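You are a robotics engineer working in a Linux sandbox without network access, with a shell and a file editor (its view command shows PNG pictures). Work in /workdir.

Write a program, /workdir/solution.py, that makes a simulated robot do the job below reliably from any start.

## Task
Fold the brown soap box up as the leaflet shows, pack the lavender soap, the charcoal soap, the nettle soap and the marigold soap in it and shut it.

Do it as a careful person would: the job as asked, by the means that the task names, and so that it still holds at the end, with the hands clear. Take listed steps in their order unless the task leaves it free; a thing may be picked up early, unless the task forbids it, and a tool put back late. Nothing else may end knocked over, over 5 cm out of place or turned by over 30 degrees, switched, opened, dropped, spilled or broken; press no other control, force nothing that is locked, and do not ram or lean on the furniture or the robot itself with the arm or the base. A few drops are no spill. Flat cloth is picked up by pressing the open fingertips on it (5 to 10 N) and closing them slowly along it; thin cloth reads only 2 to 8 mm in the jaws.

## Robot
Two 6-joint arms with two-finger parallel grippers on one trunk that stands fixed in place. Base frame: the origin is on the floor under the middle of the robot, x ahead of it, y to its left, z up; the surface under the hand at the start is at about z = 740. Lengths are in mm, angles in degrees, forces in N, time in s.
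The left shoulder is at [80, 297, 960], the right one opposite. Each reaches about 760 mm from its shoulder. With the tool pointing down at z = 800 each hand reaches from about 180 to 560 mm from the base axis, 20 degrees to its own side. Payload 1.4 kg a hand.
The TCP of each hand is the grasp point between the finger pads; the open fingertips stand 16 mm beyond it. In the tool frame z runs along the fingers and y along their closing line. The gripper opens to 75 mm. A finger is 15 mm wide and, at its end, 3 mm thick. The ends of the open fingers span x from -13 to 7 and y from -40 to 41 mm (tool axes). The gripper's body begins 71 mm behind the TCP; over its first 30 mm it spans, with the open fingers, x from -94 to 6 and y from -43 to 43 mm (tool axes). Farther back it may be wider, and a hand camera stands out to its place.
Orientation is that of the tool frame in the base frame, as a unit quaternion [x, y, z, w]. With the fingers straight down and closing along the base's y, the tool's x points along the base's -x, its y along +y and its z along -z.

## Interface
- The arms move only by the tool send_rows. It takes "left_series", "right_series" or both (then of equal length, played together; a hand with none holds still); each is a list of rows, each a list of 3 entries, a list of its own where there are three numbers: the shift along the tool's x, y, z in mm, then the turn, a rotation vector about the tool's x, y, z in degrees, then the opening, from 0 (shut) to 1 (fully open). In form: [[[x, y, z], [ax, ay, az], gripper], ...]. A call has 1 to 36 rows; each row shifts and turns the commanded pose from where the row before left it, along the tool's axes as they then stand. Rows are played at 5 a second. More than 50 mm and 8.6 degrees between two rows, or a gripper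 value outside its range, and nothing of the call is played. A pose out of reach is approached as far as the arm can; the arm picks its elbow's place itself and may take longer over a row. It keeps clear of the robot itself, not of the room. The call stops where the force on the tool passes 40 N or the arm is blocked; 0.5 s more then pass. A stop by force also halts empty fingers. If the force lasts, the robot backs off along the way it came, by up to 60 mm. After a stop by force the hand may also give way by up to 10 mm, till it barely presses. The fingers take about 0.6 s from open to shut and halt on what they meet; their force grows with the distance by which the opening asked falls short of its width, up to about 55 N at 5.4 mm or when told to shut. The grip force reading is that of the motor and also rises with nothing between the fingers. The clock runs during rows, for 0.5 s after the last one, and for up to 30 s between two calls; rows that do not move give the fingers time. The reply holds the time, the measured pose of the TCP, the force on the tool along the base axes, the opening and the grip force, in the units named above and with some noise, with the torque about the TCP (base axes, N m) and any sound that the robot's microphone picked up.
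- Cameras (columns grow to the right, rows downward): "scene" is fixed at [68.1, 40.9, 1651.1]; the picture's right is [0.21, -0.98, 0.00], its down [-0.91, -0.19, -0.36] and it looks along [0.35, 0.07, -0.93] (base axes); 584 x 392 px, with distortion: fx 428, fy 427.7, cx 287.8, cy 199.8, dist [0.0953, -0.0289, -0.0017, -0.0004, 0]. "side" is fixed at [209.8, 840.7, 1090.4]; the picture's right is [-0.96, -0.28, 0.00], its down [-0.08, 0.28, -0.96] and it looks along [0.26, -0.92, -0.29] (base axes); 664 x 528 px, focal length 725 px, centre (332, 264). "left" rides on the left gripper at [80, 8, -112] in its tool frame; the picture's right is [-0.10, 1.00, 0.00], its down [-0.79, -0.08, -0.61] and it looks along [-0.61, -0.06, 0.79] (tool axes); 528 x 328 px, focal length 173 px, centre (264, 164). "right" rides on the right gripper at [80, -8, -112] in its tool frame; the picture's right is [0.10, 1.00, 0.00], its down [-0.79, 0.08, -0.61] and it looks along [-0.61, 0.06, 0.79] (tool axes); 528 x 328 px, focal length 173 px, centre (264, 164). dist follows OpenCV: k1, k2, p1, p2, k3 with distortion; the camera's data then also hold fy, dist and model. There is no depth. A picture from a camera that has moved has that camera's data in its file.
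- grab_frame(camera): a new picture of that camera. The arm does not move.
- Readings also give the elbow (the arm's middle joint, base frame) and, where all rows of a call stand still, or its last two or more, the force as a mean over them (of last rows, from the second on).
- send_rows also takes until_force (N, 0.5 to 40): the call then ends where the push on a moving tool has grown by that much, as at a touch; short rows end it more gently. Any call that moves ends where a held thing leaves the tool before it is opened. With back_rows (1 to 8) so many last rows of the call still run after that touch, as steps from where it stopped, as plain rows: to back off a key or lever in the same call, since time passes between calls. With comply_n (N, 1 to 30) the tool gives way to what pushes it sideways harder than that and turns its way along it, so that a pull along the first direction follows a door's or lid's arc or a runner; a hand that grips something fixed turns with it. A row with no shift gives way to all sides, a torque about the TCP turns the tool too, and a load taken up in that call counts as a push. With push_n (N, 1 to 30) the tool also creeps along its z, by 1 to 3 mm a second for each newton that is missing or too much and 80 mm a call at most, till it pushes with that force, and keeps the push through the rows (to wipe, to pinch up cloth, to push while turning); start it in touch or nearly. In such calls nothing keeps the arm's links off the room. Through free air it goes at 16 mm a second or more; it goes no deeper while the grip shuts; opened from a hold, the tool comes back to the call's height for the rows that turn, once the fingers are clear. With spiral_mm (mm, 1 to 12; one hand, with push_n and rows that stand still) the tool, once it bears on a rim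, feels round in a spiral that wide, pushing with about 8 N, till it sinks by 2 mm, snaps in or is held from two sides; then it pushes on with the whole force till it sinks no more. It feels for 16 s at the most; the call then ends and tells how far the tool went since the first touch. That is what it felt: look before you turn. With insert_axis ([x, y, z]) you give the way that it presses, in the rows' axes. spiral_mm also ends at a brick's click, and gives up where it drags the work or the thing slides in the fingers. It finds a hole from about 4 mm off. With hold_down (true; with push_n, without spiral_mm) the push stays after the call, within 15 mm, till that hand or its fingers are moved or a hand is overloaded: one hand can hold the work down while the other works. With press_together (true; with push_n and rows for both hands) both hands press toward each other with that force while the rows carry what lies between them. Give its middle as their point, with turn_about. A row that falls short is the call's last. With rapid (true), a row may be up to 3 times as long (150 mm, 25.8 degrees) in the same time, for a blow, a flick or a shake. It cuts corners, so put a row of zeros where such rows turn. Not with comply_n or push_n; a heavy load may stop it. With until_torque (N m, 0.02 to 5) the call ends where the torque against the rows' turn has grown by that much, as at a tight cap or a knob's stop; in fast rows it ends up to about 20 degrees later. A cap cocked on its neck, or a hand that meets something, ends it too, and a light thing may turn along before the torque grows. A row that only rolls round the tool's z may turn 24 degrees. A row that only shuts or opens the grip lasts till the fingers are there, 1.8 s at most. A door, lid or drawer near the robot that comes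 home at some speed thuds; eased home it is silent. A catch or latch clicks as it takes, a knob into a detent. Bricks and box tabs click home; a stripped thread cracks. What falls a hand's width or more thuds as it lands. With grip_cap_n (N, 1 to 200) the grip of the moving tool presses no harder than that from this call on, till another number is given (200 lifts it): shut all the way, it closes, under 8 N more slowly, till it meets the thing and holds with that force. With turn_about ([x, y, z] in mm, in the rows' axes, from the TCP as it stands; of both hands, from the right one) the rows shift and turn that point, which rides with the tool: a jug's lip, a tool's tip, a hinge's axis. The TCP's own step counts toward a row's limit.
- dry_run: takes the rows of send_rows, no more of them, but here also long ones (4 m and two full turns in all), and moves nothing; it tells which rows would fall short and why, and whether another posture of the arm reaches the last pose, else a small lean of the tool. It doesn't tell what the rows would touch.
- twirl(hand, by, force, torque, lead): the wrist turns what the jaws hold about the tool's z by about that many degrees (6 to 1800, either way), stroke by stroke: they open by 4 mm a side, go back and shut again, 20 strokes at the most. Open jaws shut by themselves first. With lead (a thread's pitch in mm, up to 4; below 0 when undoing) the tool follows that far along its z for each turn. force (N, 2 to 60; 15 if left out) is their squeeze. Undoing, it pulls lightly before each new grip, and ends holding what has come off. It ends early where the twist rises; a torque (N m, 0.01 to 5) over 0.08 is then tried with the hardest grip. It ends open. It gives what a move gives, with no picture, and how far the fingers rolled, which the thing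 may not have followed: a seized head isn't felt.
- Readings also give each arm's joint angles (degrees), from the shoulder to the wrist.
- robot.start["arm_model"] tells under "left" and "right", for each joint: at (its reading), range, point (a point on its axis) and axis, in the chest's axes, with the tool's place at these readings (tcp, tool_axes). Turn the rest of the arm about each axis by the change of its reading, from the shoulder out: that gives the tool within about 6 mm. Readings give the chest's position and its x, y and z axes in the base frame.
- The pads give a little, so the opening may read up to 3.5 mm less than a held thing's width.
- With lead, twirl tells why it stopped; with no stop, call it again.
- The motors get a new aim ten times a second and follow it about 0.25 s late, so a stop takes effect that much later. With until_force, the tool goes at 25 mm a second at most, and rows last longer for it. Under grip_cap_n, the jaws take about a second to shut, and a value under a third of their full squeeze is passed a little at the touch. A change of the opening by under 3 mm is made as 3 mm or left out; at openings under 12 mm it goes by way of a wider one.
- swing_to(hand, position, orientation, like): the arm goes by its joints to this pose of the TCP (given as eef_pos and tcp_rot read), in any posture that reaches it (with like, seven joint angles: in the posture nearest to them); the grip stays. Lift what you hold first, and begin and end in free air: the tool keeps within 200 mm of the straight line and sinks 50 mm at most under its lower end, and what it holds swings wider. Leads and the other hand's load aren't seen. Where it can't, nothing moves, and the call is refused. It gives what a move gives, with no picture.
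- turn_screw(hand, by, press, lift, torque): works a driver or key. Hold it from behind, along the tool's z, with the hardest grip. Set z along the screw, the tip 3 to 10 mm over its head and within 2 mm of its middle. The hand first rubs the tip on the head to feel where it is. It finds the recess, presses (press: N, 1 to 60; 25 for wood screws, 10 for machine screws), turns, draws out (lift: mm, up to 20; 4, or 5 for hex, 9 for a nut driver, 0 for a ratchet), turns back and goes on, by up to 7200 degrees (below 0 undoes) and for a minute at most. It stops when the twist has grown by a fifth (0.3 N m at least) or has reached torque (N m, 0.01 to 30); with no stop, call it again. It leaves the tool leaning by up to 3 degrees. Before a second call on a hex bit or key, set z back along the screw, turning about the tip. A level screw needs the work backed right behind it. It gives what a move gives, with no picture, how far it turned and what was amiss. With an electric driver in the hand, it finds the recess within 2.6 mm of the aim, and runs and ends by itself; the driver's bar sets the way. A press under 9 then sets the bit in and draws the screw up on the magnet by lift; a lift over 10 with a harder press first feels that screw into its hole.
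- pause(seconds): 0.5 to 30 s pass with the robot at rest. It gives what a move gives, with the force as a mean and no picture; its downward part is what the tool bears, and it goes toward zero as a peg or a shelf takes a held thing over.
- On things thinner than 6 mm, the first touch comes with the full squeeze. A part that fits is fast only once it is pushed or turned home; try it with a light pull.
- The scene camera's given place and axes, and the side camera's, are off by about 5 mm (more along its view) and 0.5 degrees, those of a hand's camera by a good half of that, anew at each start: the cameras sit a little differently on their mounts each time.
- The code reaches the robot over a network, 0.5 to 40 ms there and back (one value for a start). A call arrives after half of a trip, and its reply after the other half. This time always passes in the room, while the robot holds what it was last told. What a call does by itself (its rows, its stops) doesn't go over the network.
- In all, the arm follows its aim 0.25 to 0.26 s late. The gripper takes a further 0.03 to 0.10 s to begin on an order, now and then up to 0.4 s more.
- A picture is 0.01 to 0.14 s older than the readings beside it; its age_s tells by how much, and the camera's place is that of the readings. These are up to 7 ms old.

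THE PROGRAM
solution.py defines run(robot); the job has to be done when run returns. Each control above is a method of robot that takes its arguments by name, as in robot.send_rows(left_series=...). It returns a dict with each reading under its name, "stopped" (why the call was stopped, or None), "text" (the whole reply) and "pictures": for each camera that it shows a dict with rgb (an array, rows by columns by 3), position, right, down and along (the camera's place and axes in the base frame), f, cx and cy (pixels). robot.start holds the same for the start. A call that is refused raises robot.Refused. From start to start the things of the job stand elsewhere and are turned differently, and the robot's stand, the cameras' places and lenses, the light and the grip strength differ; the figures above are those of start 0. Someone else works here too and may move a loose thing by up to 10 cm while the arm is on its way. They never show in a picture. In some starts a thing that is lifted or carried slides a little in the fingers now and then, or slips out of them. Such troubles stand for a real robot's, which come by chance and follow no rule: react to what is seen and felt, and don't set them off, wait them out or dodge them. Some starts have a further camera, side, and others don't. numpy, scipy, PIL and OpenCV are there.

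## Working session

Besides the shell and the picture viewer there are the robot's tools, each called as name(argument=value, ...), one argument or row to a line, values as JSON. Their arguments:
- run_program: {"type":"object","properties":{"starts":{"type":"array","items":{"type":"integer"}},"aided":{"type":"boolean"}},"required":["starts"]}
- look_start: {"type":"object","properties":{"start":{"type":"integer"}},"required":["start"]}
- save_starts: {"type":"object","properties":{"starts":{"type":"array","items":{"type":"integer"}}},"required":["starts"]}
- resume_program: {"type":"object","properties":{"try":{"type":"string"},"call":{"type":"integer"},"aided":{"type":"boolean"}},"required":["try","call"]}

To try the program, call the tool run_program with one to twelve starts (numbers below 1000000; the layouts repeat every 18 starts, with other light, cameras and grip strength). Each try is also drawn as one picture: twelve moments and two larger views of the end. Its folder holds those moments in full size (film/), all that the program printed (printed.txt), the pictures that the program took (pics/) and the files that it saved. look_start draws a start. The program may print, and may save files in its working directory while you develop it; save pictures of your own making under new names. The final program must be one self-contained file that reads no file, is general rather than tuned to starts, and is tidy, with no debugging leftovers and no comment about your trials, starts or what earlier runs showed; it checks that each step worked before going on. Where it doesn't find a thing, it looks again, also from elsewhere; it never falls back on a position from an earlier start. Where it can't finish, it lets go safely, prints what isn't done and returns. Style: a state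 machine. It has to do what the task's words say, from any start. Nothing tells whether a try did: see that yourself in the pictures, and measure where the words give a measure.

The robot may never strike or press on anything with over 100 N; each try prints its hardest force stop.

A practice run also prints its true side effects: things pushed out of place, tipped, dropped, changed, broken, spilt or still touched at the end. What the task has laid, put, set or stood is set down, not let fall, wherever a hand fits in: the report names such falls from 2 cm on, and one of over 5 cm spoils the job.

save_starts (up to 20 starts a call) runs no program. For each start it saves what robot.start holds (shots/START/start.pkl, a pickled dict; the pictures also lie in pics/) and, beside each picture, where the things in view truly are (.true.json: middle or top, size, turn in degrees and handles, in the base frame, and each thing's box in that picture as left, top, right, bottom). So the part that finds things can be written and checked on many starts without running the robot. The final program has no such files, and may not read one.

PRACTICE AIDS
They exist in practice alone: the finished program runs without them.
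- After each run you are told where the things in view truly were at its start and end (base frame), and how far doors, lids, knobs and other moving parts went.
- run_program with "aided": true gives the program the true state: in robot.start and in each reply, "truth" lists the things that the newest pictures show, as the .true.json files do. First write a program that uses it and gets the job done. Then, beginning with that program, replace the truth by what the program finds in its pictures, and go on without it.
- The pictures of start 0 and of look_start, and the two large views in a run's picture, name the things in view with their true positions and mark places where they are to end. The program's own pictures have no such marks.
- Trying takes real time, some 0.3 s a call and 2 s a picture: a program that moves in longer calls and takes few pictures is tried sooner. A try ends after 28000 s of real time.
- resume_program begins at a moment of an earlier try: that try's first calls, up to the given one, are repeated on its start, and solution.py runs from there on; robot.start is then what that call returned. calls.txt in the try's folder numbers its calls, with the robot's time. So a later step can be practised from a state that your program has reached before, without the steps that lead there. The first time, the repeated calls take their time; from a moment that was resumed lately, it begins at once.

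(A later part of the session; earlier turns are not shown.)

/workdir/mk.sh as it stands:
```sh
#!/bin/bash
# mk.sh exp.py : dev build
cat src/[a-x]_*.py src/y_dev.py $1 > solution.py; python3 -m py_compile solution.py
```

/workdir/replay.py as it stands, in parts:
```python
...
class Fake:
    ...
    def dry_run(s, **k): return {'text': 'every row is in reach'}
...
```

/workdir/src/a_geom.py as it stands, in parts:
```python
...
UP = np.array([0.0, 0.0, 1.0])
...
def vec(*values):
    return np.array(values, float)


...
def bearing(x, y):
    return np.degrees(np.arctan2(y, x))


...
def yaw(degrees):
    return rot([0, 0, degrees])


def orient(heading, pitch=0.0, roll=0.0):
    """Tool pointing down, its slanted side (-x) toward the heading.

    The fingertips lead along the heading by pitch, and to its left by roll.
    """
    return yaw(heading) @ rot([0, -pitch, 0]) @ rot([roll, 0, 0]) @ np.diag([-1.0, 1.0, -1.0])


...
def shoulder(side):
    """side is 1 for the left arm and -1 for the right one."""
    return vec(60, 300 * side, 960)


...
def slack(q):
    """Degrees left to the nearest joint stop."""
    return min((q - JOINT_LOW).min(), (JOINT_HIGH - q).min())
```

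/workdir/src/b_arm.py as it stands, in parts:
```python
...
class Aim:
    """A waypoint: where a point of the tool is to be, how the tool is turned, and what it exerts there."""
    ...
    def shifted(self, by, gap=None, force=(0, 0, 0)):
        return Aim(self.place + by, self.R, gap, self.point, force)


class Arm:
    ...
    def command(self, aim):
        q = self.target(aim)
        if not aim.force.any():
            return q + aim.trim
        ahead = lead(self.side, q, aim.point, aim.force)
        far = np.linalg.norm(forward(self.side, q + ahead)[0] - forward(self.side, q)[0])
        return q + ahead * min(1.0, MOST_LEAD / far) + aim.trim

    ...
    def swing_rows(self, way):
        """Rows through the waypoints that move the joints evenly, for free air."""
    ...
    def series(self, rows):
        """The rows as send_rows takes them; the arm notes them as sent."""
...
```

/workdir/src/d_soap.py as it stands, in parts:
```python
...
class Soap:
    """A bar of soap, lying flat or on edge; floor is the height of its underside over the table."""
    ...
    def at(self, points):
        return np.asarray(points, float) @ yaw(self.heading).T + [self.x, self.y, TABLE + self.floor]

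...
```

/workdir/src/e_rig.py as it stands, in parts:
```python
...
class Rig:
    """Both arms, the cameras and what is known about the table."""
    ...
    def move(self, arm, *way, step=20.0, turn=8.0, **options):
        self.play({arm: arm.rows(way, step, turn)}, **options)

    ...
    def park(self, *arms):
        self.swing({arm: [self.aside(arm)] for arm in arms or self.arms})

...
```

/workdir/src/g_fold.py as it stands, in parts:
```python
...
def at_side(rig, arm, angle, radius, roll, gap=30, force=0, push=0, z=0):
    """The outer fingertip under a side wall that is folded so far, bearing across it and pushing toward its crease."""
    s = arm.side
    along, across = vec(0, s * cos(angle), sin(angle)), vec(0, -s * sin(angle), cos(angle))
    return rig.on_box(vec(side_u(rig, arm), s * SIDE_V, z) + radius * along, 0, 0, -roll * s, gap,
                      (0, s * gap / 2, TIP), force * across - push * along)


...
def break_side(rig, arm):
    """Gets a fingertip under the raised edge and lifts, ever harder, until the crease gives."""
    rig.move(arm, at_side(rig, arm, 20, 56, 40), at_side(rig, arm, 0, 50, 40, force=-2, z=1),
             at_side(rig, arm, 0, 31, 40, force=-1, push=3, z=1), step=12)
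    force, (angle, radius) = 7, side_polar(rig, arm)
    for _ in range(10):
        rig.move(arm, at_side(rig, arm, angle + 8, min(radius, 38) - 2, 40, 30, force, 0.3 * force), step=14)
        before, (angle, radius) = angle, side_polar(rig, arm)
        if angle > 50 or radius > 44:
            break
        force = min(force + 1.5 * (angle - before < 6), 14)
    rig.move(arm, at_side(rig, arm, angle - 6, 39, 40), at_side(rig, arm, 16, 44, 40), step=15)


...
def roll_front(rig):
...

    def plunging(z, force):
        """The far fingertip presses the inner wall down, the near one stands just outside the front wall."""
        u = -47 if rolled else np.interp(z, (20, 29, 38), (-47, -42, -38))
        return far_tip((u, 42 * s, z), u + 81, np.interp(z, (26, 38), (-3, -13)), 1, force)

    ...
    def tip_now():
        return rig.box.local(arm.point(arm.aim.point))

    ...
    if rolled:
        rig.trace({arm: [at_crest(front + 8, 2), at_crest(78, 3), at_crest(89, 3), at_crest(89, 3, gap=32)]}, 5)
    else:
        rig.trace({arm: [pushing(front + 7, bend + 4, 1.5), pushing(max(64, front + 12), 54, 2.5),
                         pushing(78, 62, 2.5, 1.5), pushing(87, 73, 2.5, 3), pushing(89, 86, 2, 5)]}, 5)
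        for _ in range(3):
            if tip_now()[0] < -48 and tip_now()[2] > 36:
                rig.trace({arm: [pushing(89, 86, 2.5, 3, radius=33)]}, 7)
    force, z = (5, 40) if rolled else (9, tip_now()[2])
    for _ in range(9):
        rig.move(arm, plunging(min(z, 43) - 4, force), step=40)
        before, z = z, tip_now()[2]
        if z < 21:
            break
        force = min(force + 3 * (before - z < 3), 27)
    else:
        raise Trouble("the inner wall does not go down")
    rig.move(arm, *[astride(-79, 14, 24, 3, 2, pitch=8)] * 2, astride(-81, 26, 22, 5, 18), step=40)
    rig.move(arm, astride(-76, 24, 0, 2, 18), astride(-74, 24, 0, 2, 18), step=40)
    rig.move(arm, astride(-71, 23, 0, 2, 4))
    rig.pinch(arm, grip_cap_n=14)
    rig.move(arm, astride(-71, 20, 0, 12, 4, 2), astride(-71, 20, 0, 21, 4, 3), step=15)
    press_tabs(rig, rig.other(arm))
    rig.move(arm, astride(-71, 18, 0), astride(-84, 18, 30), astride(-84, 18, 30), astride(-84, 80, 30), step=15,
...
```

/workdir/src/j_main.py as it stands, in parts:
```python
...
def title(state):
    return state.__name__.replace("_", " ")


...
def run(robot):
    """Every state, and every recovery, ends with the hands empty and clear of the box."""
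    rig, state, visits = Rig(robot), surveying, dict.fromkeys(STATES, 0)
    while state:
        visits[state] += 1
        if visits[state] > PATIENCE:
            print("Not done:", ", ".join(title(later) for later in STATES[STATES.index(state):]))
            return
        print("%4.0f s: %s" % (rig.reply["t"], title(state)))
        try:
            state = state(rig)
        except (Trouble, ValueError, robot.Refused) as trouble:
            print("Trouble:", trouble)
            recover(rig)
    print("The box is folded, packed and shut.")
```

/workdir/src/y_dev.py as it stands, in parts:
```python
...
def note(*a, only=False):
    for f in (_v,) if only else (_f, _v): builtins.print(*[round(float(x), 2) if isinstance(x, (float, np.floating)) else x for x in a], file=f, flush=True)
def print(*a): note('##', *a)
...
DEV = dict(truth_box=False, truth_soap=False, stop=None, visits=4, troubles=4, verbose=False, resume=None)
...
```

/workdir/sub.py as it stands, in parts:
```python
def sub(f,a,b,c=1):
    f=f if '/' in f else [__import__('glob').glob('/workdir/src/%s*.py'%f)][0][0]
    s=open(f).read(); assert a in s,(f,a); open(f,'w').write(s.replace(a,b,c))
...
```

```bash
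cd /workdir; cat replay.py; cat sub.py; cat src/y_dev.py
```

```text
"""Offline replay of the survey from the saved pictures of a run of the final program."""
import json, glob, os, numpy as np, cv2, importlib.util
def load_solution(path='/workdir/solution.py'):
    spec = importlib.util.spec_from_file_location('S', path); S = importlib.util.module_from_spec(spec); spec.loader.exec_module(S); return S
def pic(path):
    d = json.load(open(path[:-4] + '.json')); d['rgb'] = cv2.imread(path)[..., ::-1].copy(); return d
def pics(run):
    return [(int(os.path.basename(p).split('_')[0]), os.path.basename(p).split('_')[1][:-4], p) for p in sorted(glob.glob('/workdir/runs/%s/pics/*.png' % run), key=lambda p: (int(os.path.basename(p).split('_')[0]), p))]
import pickle
class Fake:
    class Refused(Exception): pass
    def __init__(s, run, start):
        s.start = pickle.load(open('/workdir/shots/%d/start.pkl' % start, 'rb')); s.queue = [p for p in pics(run) if p[0] > 0]
    def grab_frame(s, camera):
        n, cam, path = s.queue.pop(0); assert cam == camera, (n, cam, camera); s.n = n; return {'pictures': {camera: pic(path)}}
    def dry_run(s, **k): return {'text': 'every row is in reach'}
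def surveyed(S, run, start):
    rig = S.Rig(Fake(run, start))
    rig.swing = lambda ways: [setattr(a, 'motor_pose', S.forward(a.side, a.command(w[-1]))) for a, w in ways.items()]; rig.rest = lambda *a: None
    S.surveying(rig); return rig
def draw(S, rig, extra=()):
    im = np.zeros((len(S.XS), len(S.YS), 3), np.uint8); im[rig.table] = 150; im[S.needed_table(rig, rig.lane)] //= 2
    im[S.raster([rig.box.outline()])] = (40, 90, 140)
    for s in rig.soaps.values(): im[S.raster([s.outline()])] = (0, 255, 0)
    for s in extra: im[S.raster([s.outline()])] = (0, 0, 255)
    return cv2.resize(im[::-1, ::-1], None, fx=4, fy=4, interpolation=0)
def make_keep(S, run, start, call, state, scene_n, pose, folds, unsure, fixed=()):
    """keep.pkl for resuming a run of the final program right after an inspection."""
    import copy
    rig = surveyed(S, run, start); G = S.__dict__; src = open('/workdir/src/y_dev.py').read()
    exec(src[src.index('def dump'):src.index('def undump')], G)
    T = json.load(open('/workdir/shots/%d/pics/000_scene.true.json' % start)); T = [t for t in T['things'] if t['name'] == 'brown soap box'][0] if 'things' in T else None
    rig.off = (S.vec(T['centre'][0], T['centre'][1], S.wrap(T['yaw'] + 90)) if T else rig.box.pose), rig.box.pose
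    P = pics(run); i = [k for k, p in enumerate(P) if p[0] == scene_n][0]
    views = [S.View(pic(p), rig.scene if c == 'scene' else rig.arms[c == 'right'].camera(pic(p))) for n, c, p in P[i - 2:i + 1]]
    rig.box.x, rig.box.y, rig.box.heading = pose; rig.box.folds.update(folds); rig.box.fixed.update(fixed)
    S.track(rig.box, views, unsure); print(rig.box.pose.round(1), {k: round(v) for k, v in rig.box.folds.items()})
    for arm in rig.arms:
        arm.aim = rig.aside(arm); arm.motor_pose = arm.sent = S.forward(arm.side, arm.command(arm.aim)); arm.gap = 75.0
    d = {k: v for k, v in rig.__dict__.items() if k not in ('robot', 'reply', 'swing', 'rest')}
    path = '/workdir/runs/%s/keep.pkl' % run; K = pickle.load(open(path, 'rb')) if os.path.exists(path) else {}
    K[call] = pickle.dumps(dict(n=call, T={}, when={}, d=G['dump'](d), state=state)); pickle.dump(K, open(path, 'wb')); return rig, views
def sub(f,a,b,c=1):
    f=f if '/' in f else [__import__('glob').glob('/workdir/src/%s*.py'%f)][0][0]
    s=open(f).read(); assert a in s,(f,a); open(f,'w').write(s.replace(a,b,c))
def subdef(f,name,new,until=None):
    f=__import__('glob').glob('/workdir/src/%s*.py'%f)[0]
    s=open(f).read(); i=s.index('def %s('%name); ind=s[s.rfind('\n',0,i)+1:i]; i-=len(ind)
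    import re
    m=re.search(r'\n\n+(?=%s\S)'%(' {0,%d}'%len(ind)),s[i:]); j=i+m.start() if m else len(s)-1
    open(f,'w').write(s[:i]+new.strip('\n')+s[j:])

# ---- dev hooks
import pickle, builtins, copy, time
np.set_printoptions(suppress=True, linewidth=200, precision=1)
_f = open('out.txt', 'w'); _v = open('verb.txt', 'w')
def note(*a, only=False):
    for f in (_v,) if only else (_f, _v): builtins.print(*[round(float(x), 2) if isinstance(x, (float, np.floating)) else x for x in a], file=f, flush=True)
def print(*a): note('##', *a)
class Abort(BaseException): pass
DEV = dict(truth_box=False, truth_soap=False, stop=None, visits=4, troubles=4, verbose=False, resume=None)
class Spy:
    def __init__(s, robot):
        s.robot = robot; s.start = robot.start; s.Refused = robot.Refused; s.n = 0; s.T = {}; s.when = {}; s.seen = []; s.log = []; s.rig = None; s.tag = ''; s.truth(robot.start)
    def truth(s, r):
        if r.get('truth') is not None and r.get('pictures'):
            s.seen = []
            for t in r['truth']:
                k = t['name'].replace('brown soap box', '').strip() or 'box'; s.T[k] = t; s.seen.append(k); s.when[k] = s.n
    def __getattr__(s, name):
        def call(**kw):
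            try: r = getattr(s.robot, name)(**kw)
            finally: s.n += 1
            s.truth(r)
            if name == 'grab_frame':
                c = kw['camera']; p = dict(r['pictures'][c]); p['rgb'] = cv2.imencode('.png', p['rgb'])[1]; g = s.rig
                s.log.append(dict(n=s.n, cam=c, pic=p, T=dict(s.T), when=dict(s.when), seen=list(s.seen), tag=s.tag, box=dump(g.box), unsure=dict(g.unsure),
                                  arms=dump(g.arms), scene=g.scene, soaps=dump(g.soaps)))
            elif name != 'dry_run':
                extra = [l for l in r['text'].split('\n') if not l.startswith(('t:', 'left_', 'right_', 'chest', 'left joints allow', 'right joints allow', 'stops so far'))]
                if extra or r['stopped']: note('   !', s.n, [l.replace('the commanded pose is now the measured one', '').replace('approached as far as the arm can', '') for l in extra])
            return r
        return call
SAVED = {}; TOLD = {}; SPY = []
def keep(rig, tag):
    spy = rig.robot; d = {k: v for k, v in rig.__dict__.items() if k not in ('robot', 'reply')}
    SAVED[spy.n] = pickle.dumps(dict(n=spy.n, t=rig.reply["t"], T=spy.T, when=spy.when, d=dump(d), state=tag))
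def dump(x):
    if isinstance(x, (Arm, Box, Aim, Soap)): return ('@', type(x).__name__, {k: dump(v) for k, v in x.__dict__.items()})
    if isinstance(x, dict): return {k: dump(v) for k, v in x.items()}
    if isinstance(x, list): return [dump(v) for v in x]
    return copy.deepcopy(x)
def undump(x):
    if isinstance(x, tuple) and len(x) == 3 and isinstance(x[0], str) and x[0] == '@':
        o = object.__new__(globals()[x[1]]); o.__dict__.update(undump(x[2]))
    if isinstance(x, tuple) and len(x) == 3 and isinstance(x[0], str) and x[0] == '@':
        if x[1] == 'Soap' and not hasattr(o, 'size'): o.size = FLAT
        if x[1] == 'Box' and not hasattr(o, 'fixed'):
            o.fixed = {'base'}
            if front_is_locked(o) and o.folds['flap'] > 30:
                tray = [name for name in PANELS if name.split()[-1] in ("front", "top", "inner", "side", "ear")]; o.folds.update(dict.fromkeys(tray, 89.5)); o.fixed.update(tray)
        return o
    if isinstance(x, dict): return {k: undump(v) for k, v in x.items()}
    if isinstance(x, list): return [undump(v) for v in x]
    return x
def begin(robot, resume=None):
    spy = Spy(robot); SPY[:] = [spy]
    if not resume: spy.rig = Rig(spy); return spy.rig, surveying
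    if isinstance(resume, list):
        def far(r):
            d = undump(pickle.loads(pickle.load(open('/workdir/runs/%s/keep.pkl' % r[0], 'rb'))[r[1]])['d'])
            return sum(np.linalg.norm(a.motor_pose[0] - robot.start[a.name + '_eef_pos']) for a in d['arms']) + abs(pickle.loads(pickle.load(open('/workdir/runs/%s/keep.pkl' % r[0], 'rb'))[r[1]]).get('t', robot.start['t']) - robot.start['t'])
        resume = min(resume, key=far); note('resume', resume, far(resume))
    SAVED.update({n: v for n, v in pickle.load(open('/workdir/runs/%s/keep.pkl' % resume[0], 'rb')).items() if n <= resume[1]})
    k = pickle.loads(SAVED[resume[1]]); rig = object.__new__(Rig); rig.__dict__.update(undump(k['d']))
    if not hasattr(rig, 'table'): rig.table = np.ones((len(XS), len(YS)), bool)
    if not hasattr(rig, 'tried'): rig.tried = {}
    rig.left, rig.right = rig.arms; rig.robot = spy; rig.reply = robot.start; spy.n = k['n']; spy.T = k['T']; spy.when = k['when']; spy.rig = rig
    return rig, globals()[{'folding_front': 'raising_front'}.get(k['state'], k['state'])]
def finish(rig):
    pickle.dump(rig.robot.log, open('log.pkl', 'wb')); pickle.dump(SAVED, open('keep.pkl', 'wb'))
ints = lambda v: ','.join('%d' % round(x) for x in v)
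def say(rig, arm, tag='', only=False):
    a = arm.aim; R1 = arm.pose[1]; b = rig.box; Q = yaw(-b.heading)
    note(' ', arm.name[0], rig.robot.n, ints(b.local(a.place)), ints(Q @ a.force) if a.force.any() else '', 'tip', ints(b.local(arm.point(a.point))), 'rot', ints(Q @ unrot(R1 @ a.R.T)), 'F', ints(Q @ arm.force), 'w%.1f' % arm.width, tag, only=only)
short = lambda k: ''.join(w[0] for w in k.split()).upper() if k != 'flap' else 'FL'
def angles(rig, *cams):
    seen = set(); T = rig.robot.T
    for c in cams: rig.picture(c); seen |= set(rig.robot.seen)
    if 'box' not in T: return ''
    b = T['box']
    now = {short(k): '%.0f' % T[k]['now'] for k in sorted(seen) if 'now' in T[k]}
    if 'box' in seen: now['box'] = '%d,%d,%d/%d/%d' % (*b['centre'], wrap(b['yaw'] + 90), b['tilt'])
    out = ' '.join('%s=%s' % (k, v) for k, v in now.items() if v != TOLD.get(k, '0') and (v != '-0' or k in TOLD)); TOLD.update(now)
    return '[' + out + ']'
TNAME = {'front': 'front wall', 'top': 'wall top', 'inner': 'inner wall', 'back': 'back wall', 'lid': 'lid', 'flap': 'lid flap', 'left wing': 'left lid wing', 'right wing': 'right lid wing'}
def tpose(T):
    b = T['box']; return vec(b['centre'][0], b['centre'][1], wrap(b['yaw'] + 90))
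def tback(T):
    l = T['lid']; p = tpose(T)
    return float(bearing((vec(*l['centre'][:2]) - p[:2]) @ vec(cos(p[2]), sin(p[2])) - END_U, l['centre'][2] - 741.3) - bearing(39.3 + 68.8 * cos(l['now']), 68.8 * sin(l['now'])))
def warp(off, x, y, h):
    a, b = off; d = b[2] - a[2]; return (*(b[:2] + yaw(d)[:2, :2] @ (vec(x, y) - a[:2])), wrap(h + d))
def tbox(T, off=None, when=None):
    box = Box(*(warp(off, *tpose(T)) if off else tpose(T)))
    for k in PANELS:
        t = T.get(TNAME.get(k, k))
        if t and 'now' in t: box.folds[k] = t['now']
    if when and 'lid' in T and when.get('back wall', -9) < when['lid'] - 6: box.folds['back'] = tback(T)
    return box
def tell(box, old=None):
    return '%.0f,%.0f,%.0f ' % tuple(box.pose) + ' '.join('%s=%.0f' % (short(k), v) for k, v in box.folds.items() if abs(v - (old.folds[k] if old else 0)) > 3.5)
def overlay(view, box, scale=2, colour=(0, 255, 0)):
    im = cv2.resize(np.ascontiguousarray(view.picture['rgb'][..., ::-1]), None, fx=scale, fy=scale, interpolation=cv2.INTER_CUBIC)
    return wire(im, view, box, scale, colour)
def wire(im, view, box, scale, colour):
    F = box.frames()
    for k, (_, o, _, _) in PANELS.items():
        R, t = F[k]; P = np.c_[o, np.full(len(o), CARD / 2)] @ R.T + t
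        if (view.local(P)[:, 2] > 10).all():
            cv2.polylines(im, [np.int32(((view.project(P) + .5) * scale - .5) * 16)], True, colour, 1, cv2.LINE_AA, 4)
    return im
def tsoap(rig, name):
    t = rig.robot.T[name + ' soap']; x, y, h = warp(rig.off, *t['centre'][:2], t['yaw'])
    return Soap(name, x, y, h, CARD if t['centre'][2] > 753.5 else 0.0)

def patch(rig):
    G = globals(); spy = rig.robot; real = {k: G.get(k) for k in ('survey', 'track', 'find_soaps', 'fit_soap')}; last = [None]
    def survey_(rig):
        real['survey'](rig); note('survey', tell(rig.box), 'edge', rig.edge, 'room', np.round(rig.room), 'stations', np.round(stations(rig)))
        if 'box' in spy.T: rig.off = tpose(spy.T), rig.box.pose; note('off', rig.off[1] - rig.off[0])
    def track_(box, views, unsure):
        try:
            if not DEV['truth_box']: return real['track'](box, views, unsure)
            t = tbox(spy.T, rig.off, spy.when); box.x, box.y, box.heading = t.pose; box.folds.update(t.folds)
        finally:
            if 'box' in spy.T:
                t = tbox(spy.T, rig.off, spy.when); fresh = [k for k in PANELS if spy.when.get(TNAME.get(k, k), -9) > spy.n - 4]
                for k in PANELS:
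                    if k not in fresh: t.folds[k] = box.folds[k] if abs(box.folds[k] - t.folds[k]) > 14 else t.folds[k]
                e = box.pose - t.pose; d = {k: box.folds[k] - v for k, v in t.folds.items()}; d['top'] += d.pop('inner')
                err = (ints(e) + ' ' if (abs(e) > (3.5, 3.5, 1.8)).any() else '') + ' '.join('%s%+.0f' % (short(k), v) for k, v in d.items() if abs(v) > 12.5 and not (front_is_locked(t) and front_is_locked(box) and ('ear' in k or k == 'top')))
                note('   T', tell(t, last[0]), 'tilt %d' % spy.T['box']['tilt'] if spy.T['box']['tilt'] else '', 'ERR ' + err if err else ''); last[0] = t
            else: note('   B', tell(box, last[0])); last[0] = copy.deepcopy(box)
    def find_soaps_(rig, views, size):
        if DEV['truth_soap']: return {n: tsoap(rig, n) for n in SOAP_NAMES if spy.when.get(n + ' soap', -9) > spy.n - len(views)}
        return real['find_soaps'](rig, views, size)
    def fit_soap_(rig, view, soap):
        if not DEV['truth_soap']: return real['fit_soap'](rig, view, soap)
        s = tsoap(rig, soap.name); s.heading = soap.heading + wrap(s.heading - soap.heading, 180); return s
    G.update(survey=survey_, track=track_, find_soaps=find_soaps_, fit_soap=fit_soap_)
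    def traced(name):
        f = G[name]
        def g(rig, *a, **k):
            note(' >', name, spy.n, *[x.name if hasattr(x, 'name') else np.round(x) if isinstance(x, float) else '' if isinstance(x, tuple) else x for x in a]); spy.tag = name
            if name == 'carry_soap': p = a[1]; note('     ', p[0].name, '(%.0f,%.0f,%.0f)' % (a[0].x, a[0].y, a[0].heading), '->(%.0f,%.0f)' % (p[1].x, p[1].y), p[2:])
            try: f(rig, *a, **k); spy.tag = ''
            except Trouble:
                for arm in rig.arms: say(rig, arm)
                if DEV.get('snap', True):
                    for c in ('left', 'right', 'side' if 'side' in spy.start['pictures'] else 'scene'): rig.picture(c)
                spy.tag = ''; raise
        G[name] = g
    for n in ('turn_blank shift_box raise_side fold_ear tip_tray raise_back pry_front knead_front shove_soap roll_front seat_front carry_soap fold_flap fold_wing lower_lid lift_lid tuck_flap press_lid').split(): traced(n)
    play = Rig.play
    def play_(self, plans, *a, **o):
        play(self, plans, *a, **o)
        v = DEV['verbose'] or {}
        for arm in plans:
            if not spy.tag or not self.box: continue
            c = v[spy.tag](arm, len(plans)) if spy.tag in v else ()
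            say(self, arm, angles(self, *c) if c else '', only=True)
    Rig.play = play_

def run(robot):
    rig, state = begin(robot, DEV['resume']); patch(rig); visits = {}; troubles = 0; t0 = time.time()
    try:
        while state:
            name = state.__name__
            visits[name] = visits.get(name, 0) + 1; keep(rig, name)
            if name == DEV['stop']: break
            if visits[name] > DEV['visits'] + {'clearing': 4, 'packing': 6, 'turning': 2, 'raising_sides': 4, 'folding_back_ears': 2, 'folding_front_ears': 2, 'raising_front': 2, 'rolling_front': 2, 'folding_wings': 2}.get(name, 0): note('GAVE UP', name); return
            try: state = state(rig)
            except (Trouble, robot.Refused) as trouble:
                note('## TROUBLE', rig.robot.n, name, str(trouble)[:60]); troubles += 1
                if troubles > DEV['troubles']: return
                recover(rig)
        note('END', rig.robot.n, 't', rig.reply['t'], 'real', time.time() - t0, 'clicks', rig.clicks)
    except Abort: note('ABORT')
    finally: finish(rig)
```

```bash
cd /workdir; python3 - <<'EOF'
from sub import *
sub('g_','''    def plunging(z, force):
        """The far fingertip presses the inner wall down, the near one stands just outside the front wall."""
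        u = -47 if rolled else np.interp(z, (20, 29, 38), (-47, -42, -38))
''','''    def plunging(z, force, out=0):
        """The far fingertip presses the inner wall down, the near one stands just outside the front wall."""
        u = (-47 if rolled else np.interp(z, (20, 29, 38), (-47, -42, -38))) + out
''')
sub('g_','''    force, z = (5, 40) if rolled else (9, tip_now()[2])
    for _ in range(9):
        rig.move(arm, plunging(min(z, 43) - 4, force), step=40)
        before, z = z, tip_now()[2]
        if z < 21:
            break
        force = min(force + 3 * (before - z < 3), 27)
''','''    (force, z), out = (5, 40) if rolled else (9, tip_now()[2]), 0
    for _ in range(12):
        rig.move(arm, plunging(min(z, 43) - 4, force, out), step=40)
        before, z = z, tip_now()[2]
        if z < 21:
            break
        force = min(force + 3 * (before - z < 3), 27)
        if force > 16 and z > 33 and not out:  # an ear props the inner wall: press farther from the crease
            force, out = 12, 8
            rig.move(arm, plunging(z + 3, 0), plunging(z + 4, 0, out + 5), plunging(z + 1, 3, out + 2), step=15)
''')
sub('g_','''    rig.move(arm, at_side(rig, arm, 20, 56, 40), at_side(rig, arm, 0, 50, 40, force=-2, z=1),
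             at_side(rig, arm, 0, 31, 40, force=-1, push=3, z=1), step=12)
''','''    rig.move(arm, at_side(rig, arm, 20, 56, 40), at_side(rig, arm, 0, 50, 40, force=-2, z=1),
             at_side(rig, arm, 0, 31, 40, force=-1, push=3, z=1), step=12)
''')
sub('j_','''        print("%4.0f s: %s" % (rig.reply["t"], title(state)))
''','')
sub('j_','''print("Trouble:", trouble)''','''print("Trouble in %s: %s" % (title(state), str(trouble).split(" (the")[0]))''')
EOF
grep -h "Trouble" runs/100_*/printed.txt | cut -c1-90 | sort | uniq -c | sort -rn
for s in 108 109 110 112 114 115 116 117 118 119 111 113; do grep -n "passed its limit" runs/100_start$s/calls.txt | cut -c1-150 | head -3; done; head -5 runs/100_start115/calls.txt | cut -c1-200
grep -h -B6 -A3 "passed its" runs/099_*/verb.txt | cut -c1-170 | head -80
```

```text
     15 Trouble: not all soaps are to be seen
      8 Trouble: the inner wall does not go down
      3 Trouble: the nettle soap cannot be reached
      2 Trouble: stopped in row 9 (left hand): the force on the tool passed its limit at 40 N (the
      2 Trouble: stopped in row 10 (left hand): the force on the tool passed its limit at 40 N (th
      2 Trouble: a pose is out of reach
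      1 Trouble: the nettle soap is not in the fingers
      1 Trouble: stopped in row 3 (right hand): the held thing left the tool; the commanded pose i
      1 Trouble: stopped in row 11 (right hand): the force on the tool passed its limit at 40 N (t
      1 Trouble: no card between the fingers
1 1.6 s send_rows
2 1.6 s grab_frame
3 4.0 s send_rows
4 5.0 s pause
5 5.0 s grab_frame
  l 60 -8,141,13  tip -6,141,16 rot 0,-1,0 F 0,0,2 w46.0 
  l 61 -8,139,0 0,0,-3 tip -10,142,1 rot 1,0,0 F -3,3,5 w46.0 
  l 62 -8,131,0 0,-15,-3 tip -6,124,3 rot -2,-1,0 F -4,17,3 w47.2 
  l 63 -8,124,28 0,-15,1 tip 7,57,50 rot -13,-4,-2 F 1,-1,-3 w46.0 
  l 64 -8,139,30  tip -10,139,29 rot 0,1,0 F 3,-2,0 w46.0 
  r 65 -8,-10,3 0,0,-25 tip -11,-13,-1 rot -1,1,0 F 2,0,21 w0.0 
   ! 66 ['stopped in row 10 (left hand): the force on the tool passed its limit at 40 N (the readings are from after the stop); ']
  l 66 -8,122,1 0,-3,-1 tip -8,138,3 rot 0,1,1 F 0,1,1 w30.0 
  r 66 -8,-10,3 0,0,-25 tip -7,-6,9 rot 2,0,0 F 1,0,1 w0.0 
## TROUBLE 69 raising_sides stopped in row 10 (left hand): the force on the tool passed 
--
  l 121 -8,10,75  tip -8,10,76 rot 0,0,0 F -4,4,2 w0.0 
  l 122 -8,10,3 0,-6,-25 tip -10,10,2 rot 1,0,0 F 1,3,17 w0.0 
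  r 123 -8,-141,70  tip -8,-142,70 rot 0,0,0 F -6,-3,-1 w46.0 
  r 124 -8,-141,13  tip -5,-142,15 rot 0,-1,0 F 1,0,3 w46.0 
  r 125 -8,-139,0 0,0,-3 tip -8,-141,0 rot 0,0,0 F -1,-1,3 w46.0 
  r 126 -8,-131,0 0,15,-3 tip -7,-122,2 rot 2,0,0 F -4,-13,-3 w47.2 
   ! 127 ['stopped in row 6 (left hand): the force on the tool passed its limit at 40 N (the readings are from after the stop); ']
  l 127 -8,10,3 0,-6,-25 tip -10,7,10 rot -2,2,0 F 0,-1,1 w0.0 
  r 127 -8,-124,28 0,15,1 tip -6,-122,15 rot 0,0,1 F -3,-1,1 w46.0 
## TROUBLE 130 raising_sides stopped in row 6 (left hand): the force on the tool passed i
```

```bash
cd /workdir; for d in runs/099_* runs/096_*; do awk -v d=$d '/> raise_side/{n=0; on=1; printf "\n%s %s:", substr(d,6), $4} on&&/^ *[lr] /{n++; if(n==7||n==8||n==11||n==12){ for(i=1;i<=NF;i++) if($i=="tip") printf " [%s]%s", $3, $(i+1)}} on&&/passed its/{printf " STOP(%s)", $6} /^   T /{if(on) {for(i=1;i<=NF;i++) if($i~/^[LR]S=/) printf " %s", $i}; on=0}' $d/verb.txt; done | cut -c1-200
```

```text
099_start102 left: [-8,124,28]-3,54,40 [-8,139,30]-9,138,28 [-8,122,8]-6,123,13 [-8,119,16]-6,120,18 LS=85
099_start102 right: [-8,-124,28]1,-82,33 [-8,-139,30]-9,-139,26 [-8,-120,6]-5,-116,13 [-8,-113,15]-5,-109,21 RS=86
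099_start103 left: [-8,124,28]-11,85,28 [-8,139,30]-9,138,27 [-8,120,7]-6,116,16 [-8,112,18]-7,108,24 LS=84
099_start103 right: [-8,-124,28]-4,-98,32 [-8,-139,30]-9,-141,28 [-8,-121,8]-7,-117,15 [-8,-113,17]-7,-111,23 RS=88
099_start104 left: [-8,124,28]7,57,50 [-8,139,30]-10,139,29 STOP(10) [-8,-10,3]-7,-6,9 LS=5
099_start104 left: [-8,124,28]-4,110,31 [-8,139,30]-10,139,28 [-8,113,9]-5,101,19 [-8,134,12]-8,132,14 LS=85
099_start104 right: STOP(6) [-8,10,3]-10,7,10 [-8,-124,28]-6,-122,15
099_start104 right: [-8,-124,28]-7,-58,39 [-8,-139,30]-8,-137,29 [-8,-121,6]-8,-120,13 [-8,-116,15]-8,-116,19 RS=81
099_start106 left: [17,124,28]36,57,50 [17,139,30]14,139,29 [17,124,10]21,122,13 [17,118,16]21,120,17 LS=86
099_start106 right: [-8,-124,28]-6,-66,39 [-8,-139,30]-9,-138,28 [-8,-121,5]-9,-119,11 [-8,-115,14]-9,-113,19 RS=82
099_start107 left: [-8,124,28]-12,65,27 [-8,139,30]-11,140,25 [-8,124,8]-5,123,14 [-8,119,17]-5,120,19 LS=87
099_start107 right: [-8,-124,28]-7,-118,24 [-8,-139,30]-11,-139,25 [-8,-120,6]-8,-116,15 [-8,-113,17]-7,-109,23 RS=88
099_start90 left: [-2,124,28]17,61,44 [-2,139,30]-2,138,29 [-2,125,7]-2,109,22 [-2,134,12]-2,132,13
099_start90 left: [-2,124,28]15,65,40 [-2,139,30]-1,138,28 [-2,122,6]-2,120,10 [-2,117,13]-2,117,14 LS=84
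099_start90 right: [-8,-124,28]2,-56,45 [-8,-139,30]-11,-139,28 [-8,-122,7]-8,-118,14 [-8,-114,17]-8,-112,22 RS=88
099_start93 left: [-8,124,28]13,47,57 [-8,139,30]-11,140,29 [-8,125,8]-9,127,11 [-8,123,15]-10,123,19
099_start93 left: [-8,124,28]-7,100,36 [-8,139,30]-9,140,28 [-8,110,21]-8,97,29 [-8,134,12]-8,133,15 LS=86
099_start93 right: [-8,-124,28]3,-62,40 [-8,-139,30]-9,-138,29 [-8,-121,7]-6,-118,13 [-8,-114,15]-6,-109,20 RS=86
099_start94 left: [6,124,28]24,51,54 [6,139,30]2,138,28 [6,126,8]5,122,16 [6,118,19]16,92,44 LS=5
099_start94 left: [5,124,28]6,105,33 [5,139,30]2,139,28 [5,106,19]3,94,26 [5,134,12]5,133,12 LS=87
099_start94 right: [-8,-124,28]0,-66,39 [-8,-139,30]-8,-137,29 [-8,-121,6]-8,-120,11 [-8,-116,13]-7,-116,16 RS=82
099_start95 left: [-8,124,28]-2,68,34 [-8,139,30]-10,138,27 [-8,124,7]-7,123,12 [-8,120,16]-8,122,16 LS=85
099_start95 right: [-8,-124,28]-8,-117,21 [-8,-139,30]-7,-138,27 [-8,-118,8]-10,-116,15 [-8,-112,17]-10,-111,22 RS=82
099_start97 left: [-8,124,28]7,57,45 [-8,139,30]-8,139,29 [-8,122,7]-4,121,12 [-8,117,15]-4,116,20 LS=86
099_start97 right: [-5,-124,28]9,-59,43 [-5,-139,30]-8,-139,27 [-5,-122,7]-3,-120,11 [-5,-117,14]-3,-115,18 RS=85
099_start98 left: [-8,124,28]-7,76,33 [-8,139,30]-10,139,28 [-8,120,6]-9,117,13 [-8,113,15]-9,110,22 LS=87
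099_start98 right: [-8,-124,28]-9,-101,30 [-8,-139,30]-12,-137,26 [-8,-121,7]-8,-117,14 [-8,-113,16]-8,-110,22 RS=83
099_start99 left: [-8,124,28]6,51,50 [-8,139,30]-9,139,28 [-8,125,7]-8,109,26 [-8,134,12]-7,133,15 LS=36
099_start99 left: [-8,87,27]-10,93,24 [-8,85,26]-11,92,25 [-8,77,22]-10,77,22 [-8,71,24]-10,74,20 LS=85
099_start99 right: [-8,-124,28]-8,-117,29 [-8,-139,30]-9,-138,28 [-8,-118,8]-6,-112,17 [-8,-108,18]-6,-106,21 RS=86
096_start72 left: [-1,124,28]15,66,41 [-1,139,30]-1,139,29 [-1,121,7]1,118,12 [-1,114,14]1,112,19 LS=85
096_start72 right: [-8,-124,28]2,-60,47 [-8,-139,30]-10,-139,28 [-8,-121,7]-8,-116,15 [-8,-113,17]-8,-109,23 RS=87
096_start74 left: [-4,124,28]19,46,58 [-4,139,30]-5,140,28 STOP(10) [-4,-10,3]-1,-6,9
096_start74 left: [-3,124,28]18,47,59 [-3,139,30]-6,139,26 STOP(10) [-3,-10,3]-1,-6,9
096_start74 left: [-3,124,28]18,44,58 [-3,139,30]-5,139,27 [-3,126,7]7,102,32 [-3,134,12]-2,132,14
096_start74 left: [-3,124,28]20,44,61 [-3,139,30]-5,139,28 [-3,125,7]4,107,26 [-3,134,12]-1,131,14
096_start74 left: [-3,124,28]1,117,26 [-3,139,30]-4,141,26 [-3,118,6]0,111,15 [-3,108,16]0,105,20 LS=85
096_start74 right: [-8,-124,28]-14,-69,35 [-8,-139,30]-7,-138,28 STOP(9) [-8,-122,1]-5,-132,3 RS=6
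096_start74 right: [-8,-124,28]-7,-107,32 [-8,-139,30]-6,-140,30 [-8,-113,8]-11,-103,17 [-8,-134,12]-8,-134,12 RS=81
096_start76 left: [4,124,28]20,56,49 [4,139,30]3,139,29 [4,123,6]5,121,11 [4,118,14]5,117,19 LS=86
096_start76 right: [-8,-124,28]-1,-66,38 [-8,-139,30]-8,-137,29 [-8,-124,6]-8,-124,10 [-8,-121,13]-7,-121,16 RS=83
096_start77 left: [-8,124,28]-9,120,21 [-8,139,30]-10,140,27 [-8,120,7]-8,117,15 [-8,113,17]-8,109,24 LS=88
096_start77 right: [-8,-124,28]-10,-116,24 [-8,-139,30]-9,-138,27 STOP(11) [-8,-122,1]-7,-131,4 RS=13
096_start77 right: [-8,-124,28]-9,-82,34 [-8,-139,30]-9,-137,30 [-8,-123,8]-9,-113,21 [-8,-108,22]-12,-93,30 RS=86
096_start79 left: [-8,124,28]3,55,45 [-8,139,30]-8,138,28 [-8,127,8]-9,109,27 [-8,134,12]-8,134,15
096_start79 left: [-8,124,28]1,58,43 [-8,139,30]-10,137,28 [-8,127,8]-9,110,25 [-8,134,12]-6,133,14
096_start79 left: [-8,124,28]-7,103,36 [-8,139,30]-10,139,28 [-8,114,22]-10,100,30 [-8,134,12]-9,136,12 LS=85
096_start79 right: [-3,-124,28]23,-51,54 [-3,-139,30]-3,-138,28 STOP(10) [-3,-122,1]-2,-136,5 RS=5
096_start79 right: [-3,-124,28]1,-104,36 [-3,-139,30]-5,-139,28 [-3,-108,21]-3,-96,29 [-3,-134,12]-1,-133,12 RS=85
096_start80 left: [-8,124,28]-8,118,23 [-8,139,30]-11,139,27 [-8,121,7]-9,118,15 [-8,114,17]-9,114,20 LS=88
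096_start80 right: [-8,-124,28]-9,-76,33 [-8,-139,30]-9,-137,27 [-8,-120,7]-8,-117,15 [-8,-113,17]-8,-109,23 RS=86
096_start82 left: [-8,124,28]8,51,51 [-8,139,30]-10,138,29 [-8,125,6]-8,116,21 [-8,112,23]-7,89,41 LS=5
096_start82 left: [-8,124,28]-5,92,37 [-8,139,30]-11,139,29 [-8,110,19]-10,97,29 [-8,134,12]-9,134,16 LS=86
096_start82 right: [-8,-124,28]3,-65,42 [-8,-139,30]-12,-137,29 [-8,-122,7]-9,-119,12 [-8,-115,14]-8,-113,18 RS=85
096_start84 left: [-8,124,28]-6,116,28 [-8,139,30]-8,138,27 [-8,117,7]-7,111,16 [-8,108,17]-7,106,21 LS=86
096_start84 right: [-8,-124,28]-4,-116,28 [-8,-139,30]-10,-138,27 [-8,-114,7]-7,-104,18 [-8,-134,12]-8,-133,14 RS=85
096_start85 left: [-8,124,28]-10,97,28 [-8,139,30]-6,138,28 [-8,120,8]-7,117,17 [-8,113,19]-7,109,25 LS=83
096_start85 right: [-8,-124,28]-9,-120,22 [-8,-139,30]-11,-139,27 [-8,-123,8]-8,-119,15 [-8,-115,18]-8,-114,21 RS=88
096_start86 left: [-8,124,28]12,50,56 [-8,139,30]-10,139,28 [-8,125,8]4,105,31 [-8,134,12]-6,133,13
096_start86 left: [-8,-10,3]-8,-6,9
096_start86 left: [-8,124,28]13,47,57 [-8,139,30]-11,139,28 [-8,126,7]2,105,29 [-8,134,12]-7,134,13
096_start86 left: [-8,124,28]-5,107,34 [-8,139,30]-10,140,28 STOP(10) [-8,-10,3]-7,-5,9 LS=32
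096_start86 left: [-8,89,27]-8,94,24 [-8,86,26]-8,91,25 [-8,76,21]-8,76,21 [-8,71,24]-8,76,21 LS=84
096_start86 right: [-8,-124,28]-6,-61,37 [-8,-139,30]-8,-137,27 [-8,-120,6]-8,-118,11 [-8,-114,14]-7,-114,17 RS=47
096_start86 right: [-8,-85,26]-8,-91,24 [-8,-84,26]-8,-89,24 [-8,-78,23]-8,-83,21 [-8,-77,22]-8,-81,19 RS=81
096_start87 left: [-8,124,28]-7,118,24 [-8,139,30]-12,139,26 [-8,121,7]-9,119,15 [-8,115,18]-9,112,23 LS=88
096_start87 right: [-8,-124,28]0,-50,44 [-8,-139,30]-10,-138,27 [-8,-125,6]-5,-106,25 [-8,-134,12]-7,-132,14
096_start87 right: [-8,-124,28]-6,-116,25 [-8,-139,30]-12,-138,26 [-8,-115,8]-8,-108,17 [-8,-104,17]-8,-104,19 RS=83
096_start89 left: [-8,124,28]-7,121,19 [-8,123,38]-8,44,60 [-8,122,1]-8,124,4 [-8,121,8]-8,119,14 LS=87
096_start89 right: [-8,-124,28]-7,-91,30 [-8,-139,30]-12,-138,26 [-8,-118,6]-9,-114,15 [-8,-110,16]-9,-106,23 RS=84
```

```bash
cd /workdir; python3 - <<'EOF'
from sub import *
sub('g_','''    rig.move(arm, at_side(rig, arm, 20, 56, 40), at_side(rig, arm, 0, 50, 40, force=-2, z=1),
             at_side(rig, arm, 0, 31, 40, force=-1, push=3, z=1), step=12)
''','''    rig.move(arm, at_side(rig, arm, 20, 56, 40), at_side(rig, arm, 0, 50, 40, force=-2, z=1), step=12)
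    rig.move(arm, at_side(rig, arm, 0, 31, 40, force=-1, push=3, z=1), step=5)
''')
EOF
cat > e.py <<'EOF'
def run(robot):
    rig = Rig(robot); rig.park()
    for arm in rig.arms:
      for (x, y) in ((211, 300), (200, 270), (230, 330), (240, 300)):
        soap = Soap('nettle', x, y * arm.side, 20.0)
        facing = bearing(*(vec(soap.x, soap.y) - shoulder(arm.side)[:2]))
        way = vec(400 - x, (220 - y) * arm.side, 0); way /= np.linalg.norm(way)
        stroke = ((10, 24, 0), (10, 24, 6), (80, 24, 6))
        for lean in (0, -12, -24, 12):
            out = []
            for turn in (0, 60, -60, 90, -90):
                aims = [Aim(soap.at((0, 0, z)) + ahead * way, orient(facing, lean) @ yaw(-turn), 0, force=force * (0.6 * way - UP)) for ahead, z, force in stroke]
                above = aims[0].shifted(50 * UP, 0)
                ghost = copy.copy(arm); series = ghost.series(ghost.swing_rows([above] + aims)[:36])
                t = robot.dry_run(**{arm.name + "_series": series})["text"]
                sl = min(slack(arm.command(a)) for a in [above] + aims)
                out.append('%d:%s(%d)' % (turn, 'OK' if 'every row is in reach' in t else 'no', sl))
                if lean == 0 and x == 211 and arm.side < 0: note('     ', turn, len(series), t[:230].replace('\n', ' | '))
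            note(arm.name, x, y, 'lean', lean, ' '.join(out))
EOF
./mk.sh e.py
```

```text
(no output)
```

run_program(
  starts=[115],
  aided=true,
)

```text
start 115: the program ran to its end; ended at 10 s after 161 calls; force stops 0; side effects: none; picture: runs/103_start115/film.png
truly, at the start (base frame, mm): brown soap box middle [480.0, 54.0, 741.0], turned -174.0 degrees; lavender soap middle [309.0, 242.0, 752.0], turned -157.0 degrees; brown soap box inside top [480.0, 53.0, 743.0], turned -174.0 degrees; charcoal soap middle [455.0, 288.0, 752.0], turned -12.0 degrees; nettle soap middle [211.0, -300.0, 752.0], turned 32.0 degrees; marigold soap middle [367.0, -282.0, 752.0], turned 99.0 degrees; brown soap box right lid wing middle [398.0, -140.0, 741.0], turned to 0.0 degrees (shut 90.0, open 0.0); gift crate middle [308.0, 450.0, 756.0], turned -90.0 degrees; brown soap box right back ear middle [379.0, -50.0, 741.0], turned to 0.0 degrees (shut 90.0, open 0.0); brown soap box lid middle [498.0, -127.0, 741.0], turned to 0.0 degrees (shut 90.0, open 0.0); brown soap box lid flap middle [507.0, -211.0, 741.0], turned to 0.0 degrees (shut 90.0, open 0.0); brown soap box back wall middle [489.0, -39.0, 741.0], turned to -0.0 degrees (shut 90.0, open 0.0); brown soap box right side middle [369.0, 43.0, 741.0], turned to 0.0 degrees (shut 90.0, open 0.0); brown soap box left lid wing middle [600.0, -119.0, 741.0], turned to 0.0 degrees (shut 90.0, open 0.0); brown soap box left back ear middle [599.0, -27.0, 741.0], turned to 0.0 degrees (shut 90.0, open 0.0); brown soap box right front ear middle [359.0, 137.0, 741.0], turned to 0.0 degrees (shut 90.0, open 0.0)
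truly, at the end (base frame, mm): brown soap box middle [480.0, 54.0, 741.0], turned -174.0 degrees; lavender soap middle [309.0, 242.0, 752.0], turned -157.0 degrees; brown soap box inside top [480.0, 53.0, 743.0], turned -174.0 degrees; charcoal soap middle [455.0, 288.0, 752.0], turned -12.0 degrees; nettle soap middle [211.0, -300.0, 752.0], turned 32.0 degrees; marigold soap middle [367.0, -282.0, 752.0], turned 99.0 degrees; gift crate middle [308.0, 450.0, 756.0], turned -90.0 degrees; brown soap box right front ear middle [359.0, 137.0, 741.0], turned to 0.0 degrees (shut 90.0, open 0.0); brown soap box right lid wing middle [398.0, -140.0, 741.0], turned to 0.0 degrees (shut 90.0, open 0.0); brown soap box inner wall middle [465.0, 193.0, 741.0], turned to 0.0 degrees (shut 90.0, open 0.0); brown soap box wall top middle [467.0, 170.0, 741.0], turned to 0.0 degrees (shut 90.0, open 0.0); brown soap box lid flap middle [507.0, -211.0, 741.0], turned to 0.0 degrees (shut 90.0, open 0.0); brown soap box front wall middle [470.0, 148.0, 741.0], turned to -0.0 degrees (shut 90.0, open 0.0); brown soap box lid middle [498.0, -127.0, 741.0], turned to 0.0 degrees (shut 90.0, open 0.0); brown soap box right back ear middle [379.0, -50.0, 741.0], turned to 0.0 degrees (shut 90.0, open 0.0); brown soap box right side middle [369.0, 43.0, 741.0], turned to 0.0 degrees (shut 90.0, open 0.0)
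truly, parts that move: brown soap box right lid wing turns from 90 (shut) to 0 (open) degrees: 0 at the start, 0 to 0 on the way, 0 at the end; brown soap box right back ear turns from 90 (shut) to 0 (open) degrees: 0 at the start, 0 to 0 on the way, 0 at the end; brown soap box lid turns from 90 (shut) to 0 (open) degrees: 0 at the start, 0 to 0 on the way, 0 at the end; brown soap box lid flap turns from 90 (shut) to 0 (open) degrees: 0 at the start, 0 to 0 on the way, 0 at the end; brown soap box back wall turns from 90 (shut) to 0 (open) degrees: -0 at the start, -0 to -0 on the way, -0 at the end; brown soap box right side turns from 90 (shut) to 0 (open) degrees: 0 at the start, 0 to 0 on the way, 0 at the end; brown soap box left lid wing turns from 90 (shut) to 0 (open) degrees: 0 at the start, 0 to 0 on the way, 0 at the end; brown soap box left back ear turns from 90 (shut) to 0 (open) degrees: 0 at the start, 0 to 0 on the way, 0 at the end
```

```bash
cd /workdir; cat runs/103_start115/out.txt
```

```text
left 211 300 lean 0 0:no(25) 60:OK(21) -60:no(21) 90:no(16) -90:no(17)
left 211 300 lean -12 0:OK(36) 60:OK(32) -60:OK(32) 90:OK(27) -90:OK(28)
left 211 300 lean -24 0:OK(31) 60:OK(30) -60:OK(30) 90:OK(28) -90:OK(30)
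left 211 300 lean 12 0:no(13) 60:no(9) -60:no(10) 90:no(5) -90:no(6)
left 200 270 lean 0 0:no(23) 60:no(19) -60:no(19) 90:no(15) -90:no(15)
left 200 270 lean -12 0:OK(35) 60:OK(30) -60:no(30) 90:no(26) -90:no(26)
left 200 270 lean -24 0:OK(31) 60:OK(31) -60:OK(31) 90:OK(30) -90:no(30)
left 200 270 lean 12 0:no(12) 60:no(8) -60:no(8) 90:no(4) -90:no(4)
left 230 330 lean 0 0:OK(29) 60:OK(25) -60:OK(25) 90:no(20) -90:OK(21)
left 230 330 lean -12 0:OK(39) 60:OK(37) -60:OK(37) 90:OK(24) -90:OK(32)
left 230 330 lean -24 0:OK(29) 60:OK(29) -60:OK(29) 90:OK(25) -90:OK(28)
left 230 330 lean 12 0:no(17) 60:no(13) -60:OK(14) 90:no(8) -90:no(9)
left 240 300 lean 0 0:OK(31) 60:OK(27) -60:OK(27) 90:OK(22) -90:OK(23)
left 240 300 lean -12 0:OK(38) 60:OK(38) -60:OK(38) 90:OK(28) -90:OK(34)
left 240 300 lean -24 0:OK(28) 60:OK(28) -60:OK(28) 90:OK(28) -90:OK(28)
left 240 300 lean 12 0:no(19) 60:OK(15) -60:OK(16) 90:OK(10) -90:OK(11)
      0 8 right hand would fall short: row 3 (row 3: the arm would meet the robot's body; short by 16.0 mm and 1.0 degrees; another posture of the arm reaches the last pose)
      60 13 right hand would fall short: row 10 (row 10: the arm would meet the robot's body; short by 17.0 mm and 0.0 degrees; another posture of the arm reaches the last pose)
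      -60 13 every row is in reach
      90 17 right hand would fall short: row 13, 14 (row 13: the arm would meet the robot's body; short by 13.0 mm and 0.0 degrees; another posture of the arm reaches the last pose)
      -90 17 right hand would fall short: row 13, 14 (row 13: the arm would meet the robot's body; short by 13.0 mm and 0.0 degrees; another posture of the arm reaches the last pose)
right 211 300 lean 0 0:no(25) 60:no(21) -60:OK(21) 90:no(17) -90:no(16)
right 211 300 lean -12 0:OK(36) 60:OK(32) -60:OK(32) 90:OK(28) -90:OK(27)
right 211 300 lean -24 0:OK(31) 60:OK(30) -60:OK(30) 90:OK(30) -90:OK(28)
right 211 300 lean 12 0:no(13) 60:no(10) -60:no(9) 90:no(6) -90:no(5)
right 200 270 lean 0 0:no(23) 60:no(19) -60:no(19) 90:no(15) -90:no(15)
right 200 270 lean -12 0:OK(35) 60:no(30) -60:OK(30) 90:no(26) -90:no(26)
right 200 270 lean -24 0:OK(31) 60:OK(31) -60:OK(31) 90:no(30) -90:OK(30)
right 200 270 lean 12 0:no(12) 60:no(8) -60:no(8) 90:no(4) -90:no(4)
right 230 330 lean 0 0:OK(29) 60:OK(25) -60:OK(25) 90:OK(21) -90:no(20)
right 230 330 lean -12 0:OK(39) 60:OK(37) -60:OK(37) 90:OK(32) -90:OK(24)
right 230 330 lean -24 0:OK(29) 60:OK(29) -60:OK(29) 90:OK(28) -90:OK(25)
right 230 330 lean 12 0:no(17) 60:OK(14) -60:no(13) 90:no(9) -90:no(8)
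right 240 300 lean 0 0:OK(31) 60:OK(27) -60:OK(27) 90:OK(23) -90:OK(22)
right 240 300 lean -12 0:OK(38) 60:OK(38) -60:OK(38) 90:OK(34) -90:OK(28)
right 240 300 lean -24 0:OK(28) 60:OK(28) -60:OK(28) 90:OK(28) -90:OK(28)
right 240 300 lean 12 0:no(19) 60:OK(16) -60:OK(15) 90:OK(11) -90:OK(10)
```

```bash
cd /workdir; python3 - <<'EOF'
from sub import *
sub('h_','''    for turn in (0, 60, -60, 90, -90):
        aims = [Aim(soap.at((0, 0, z)) + ahead * way, orient(facing + turn), 0, force=force * (0.6 * way - UP))
''','''    for R in [orient(facing + turn, pitch) for turn in (0, 60, -60) for pitch in (0, -12, -24)]:
        aims = [Aim(soap.at((0, 0, z)) + ahead * way, R, 0, force=force * (0.6 * way - UP))
''')
EOF
cat > e.py <<'EOF'
CAMS = lambda arm, n: ('scene',)
DEV.update(troubles=1, resume=[('100_start113',354)], verbose=dict.fromkeys(('roll_front',), CAMS), visits=4, stop='seating_front')
EOF
./mk.sh e.py
```

```text
(no output)
```

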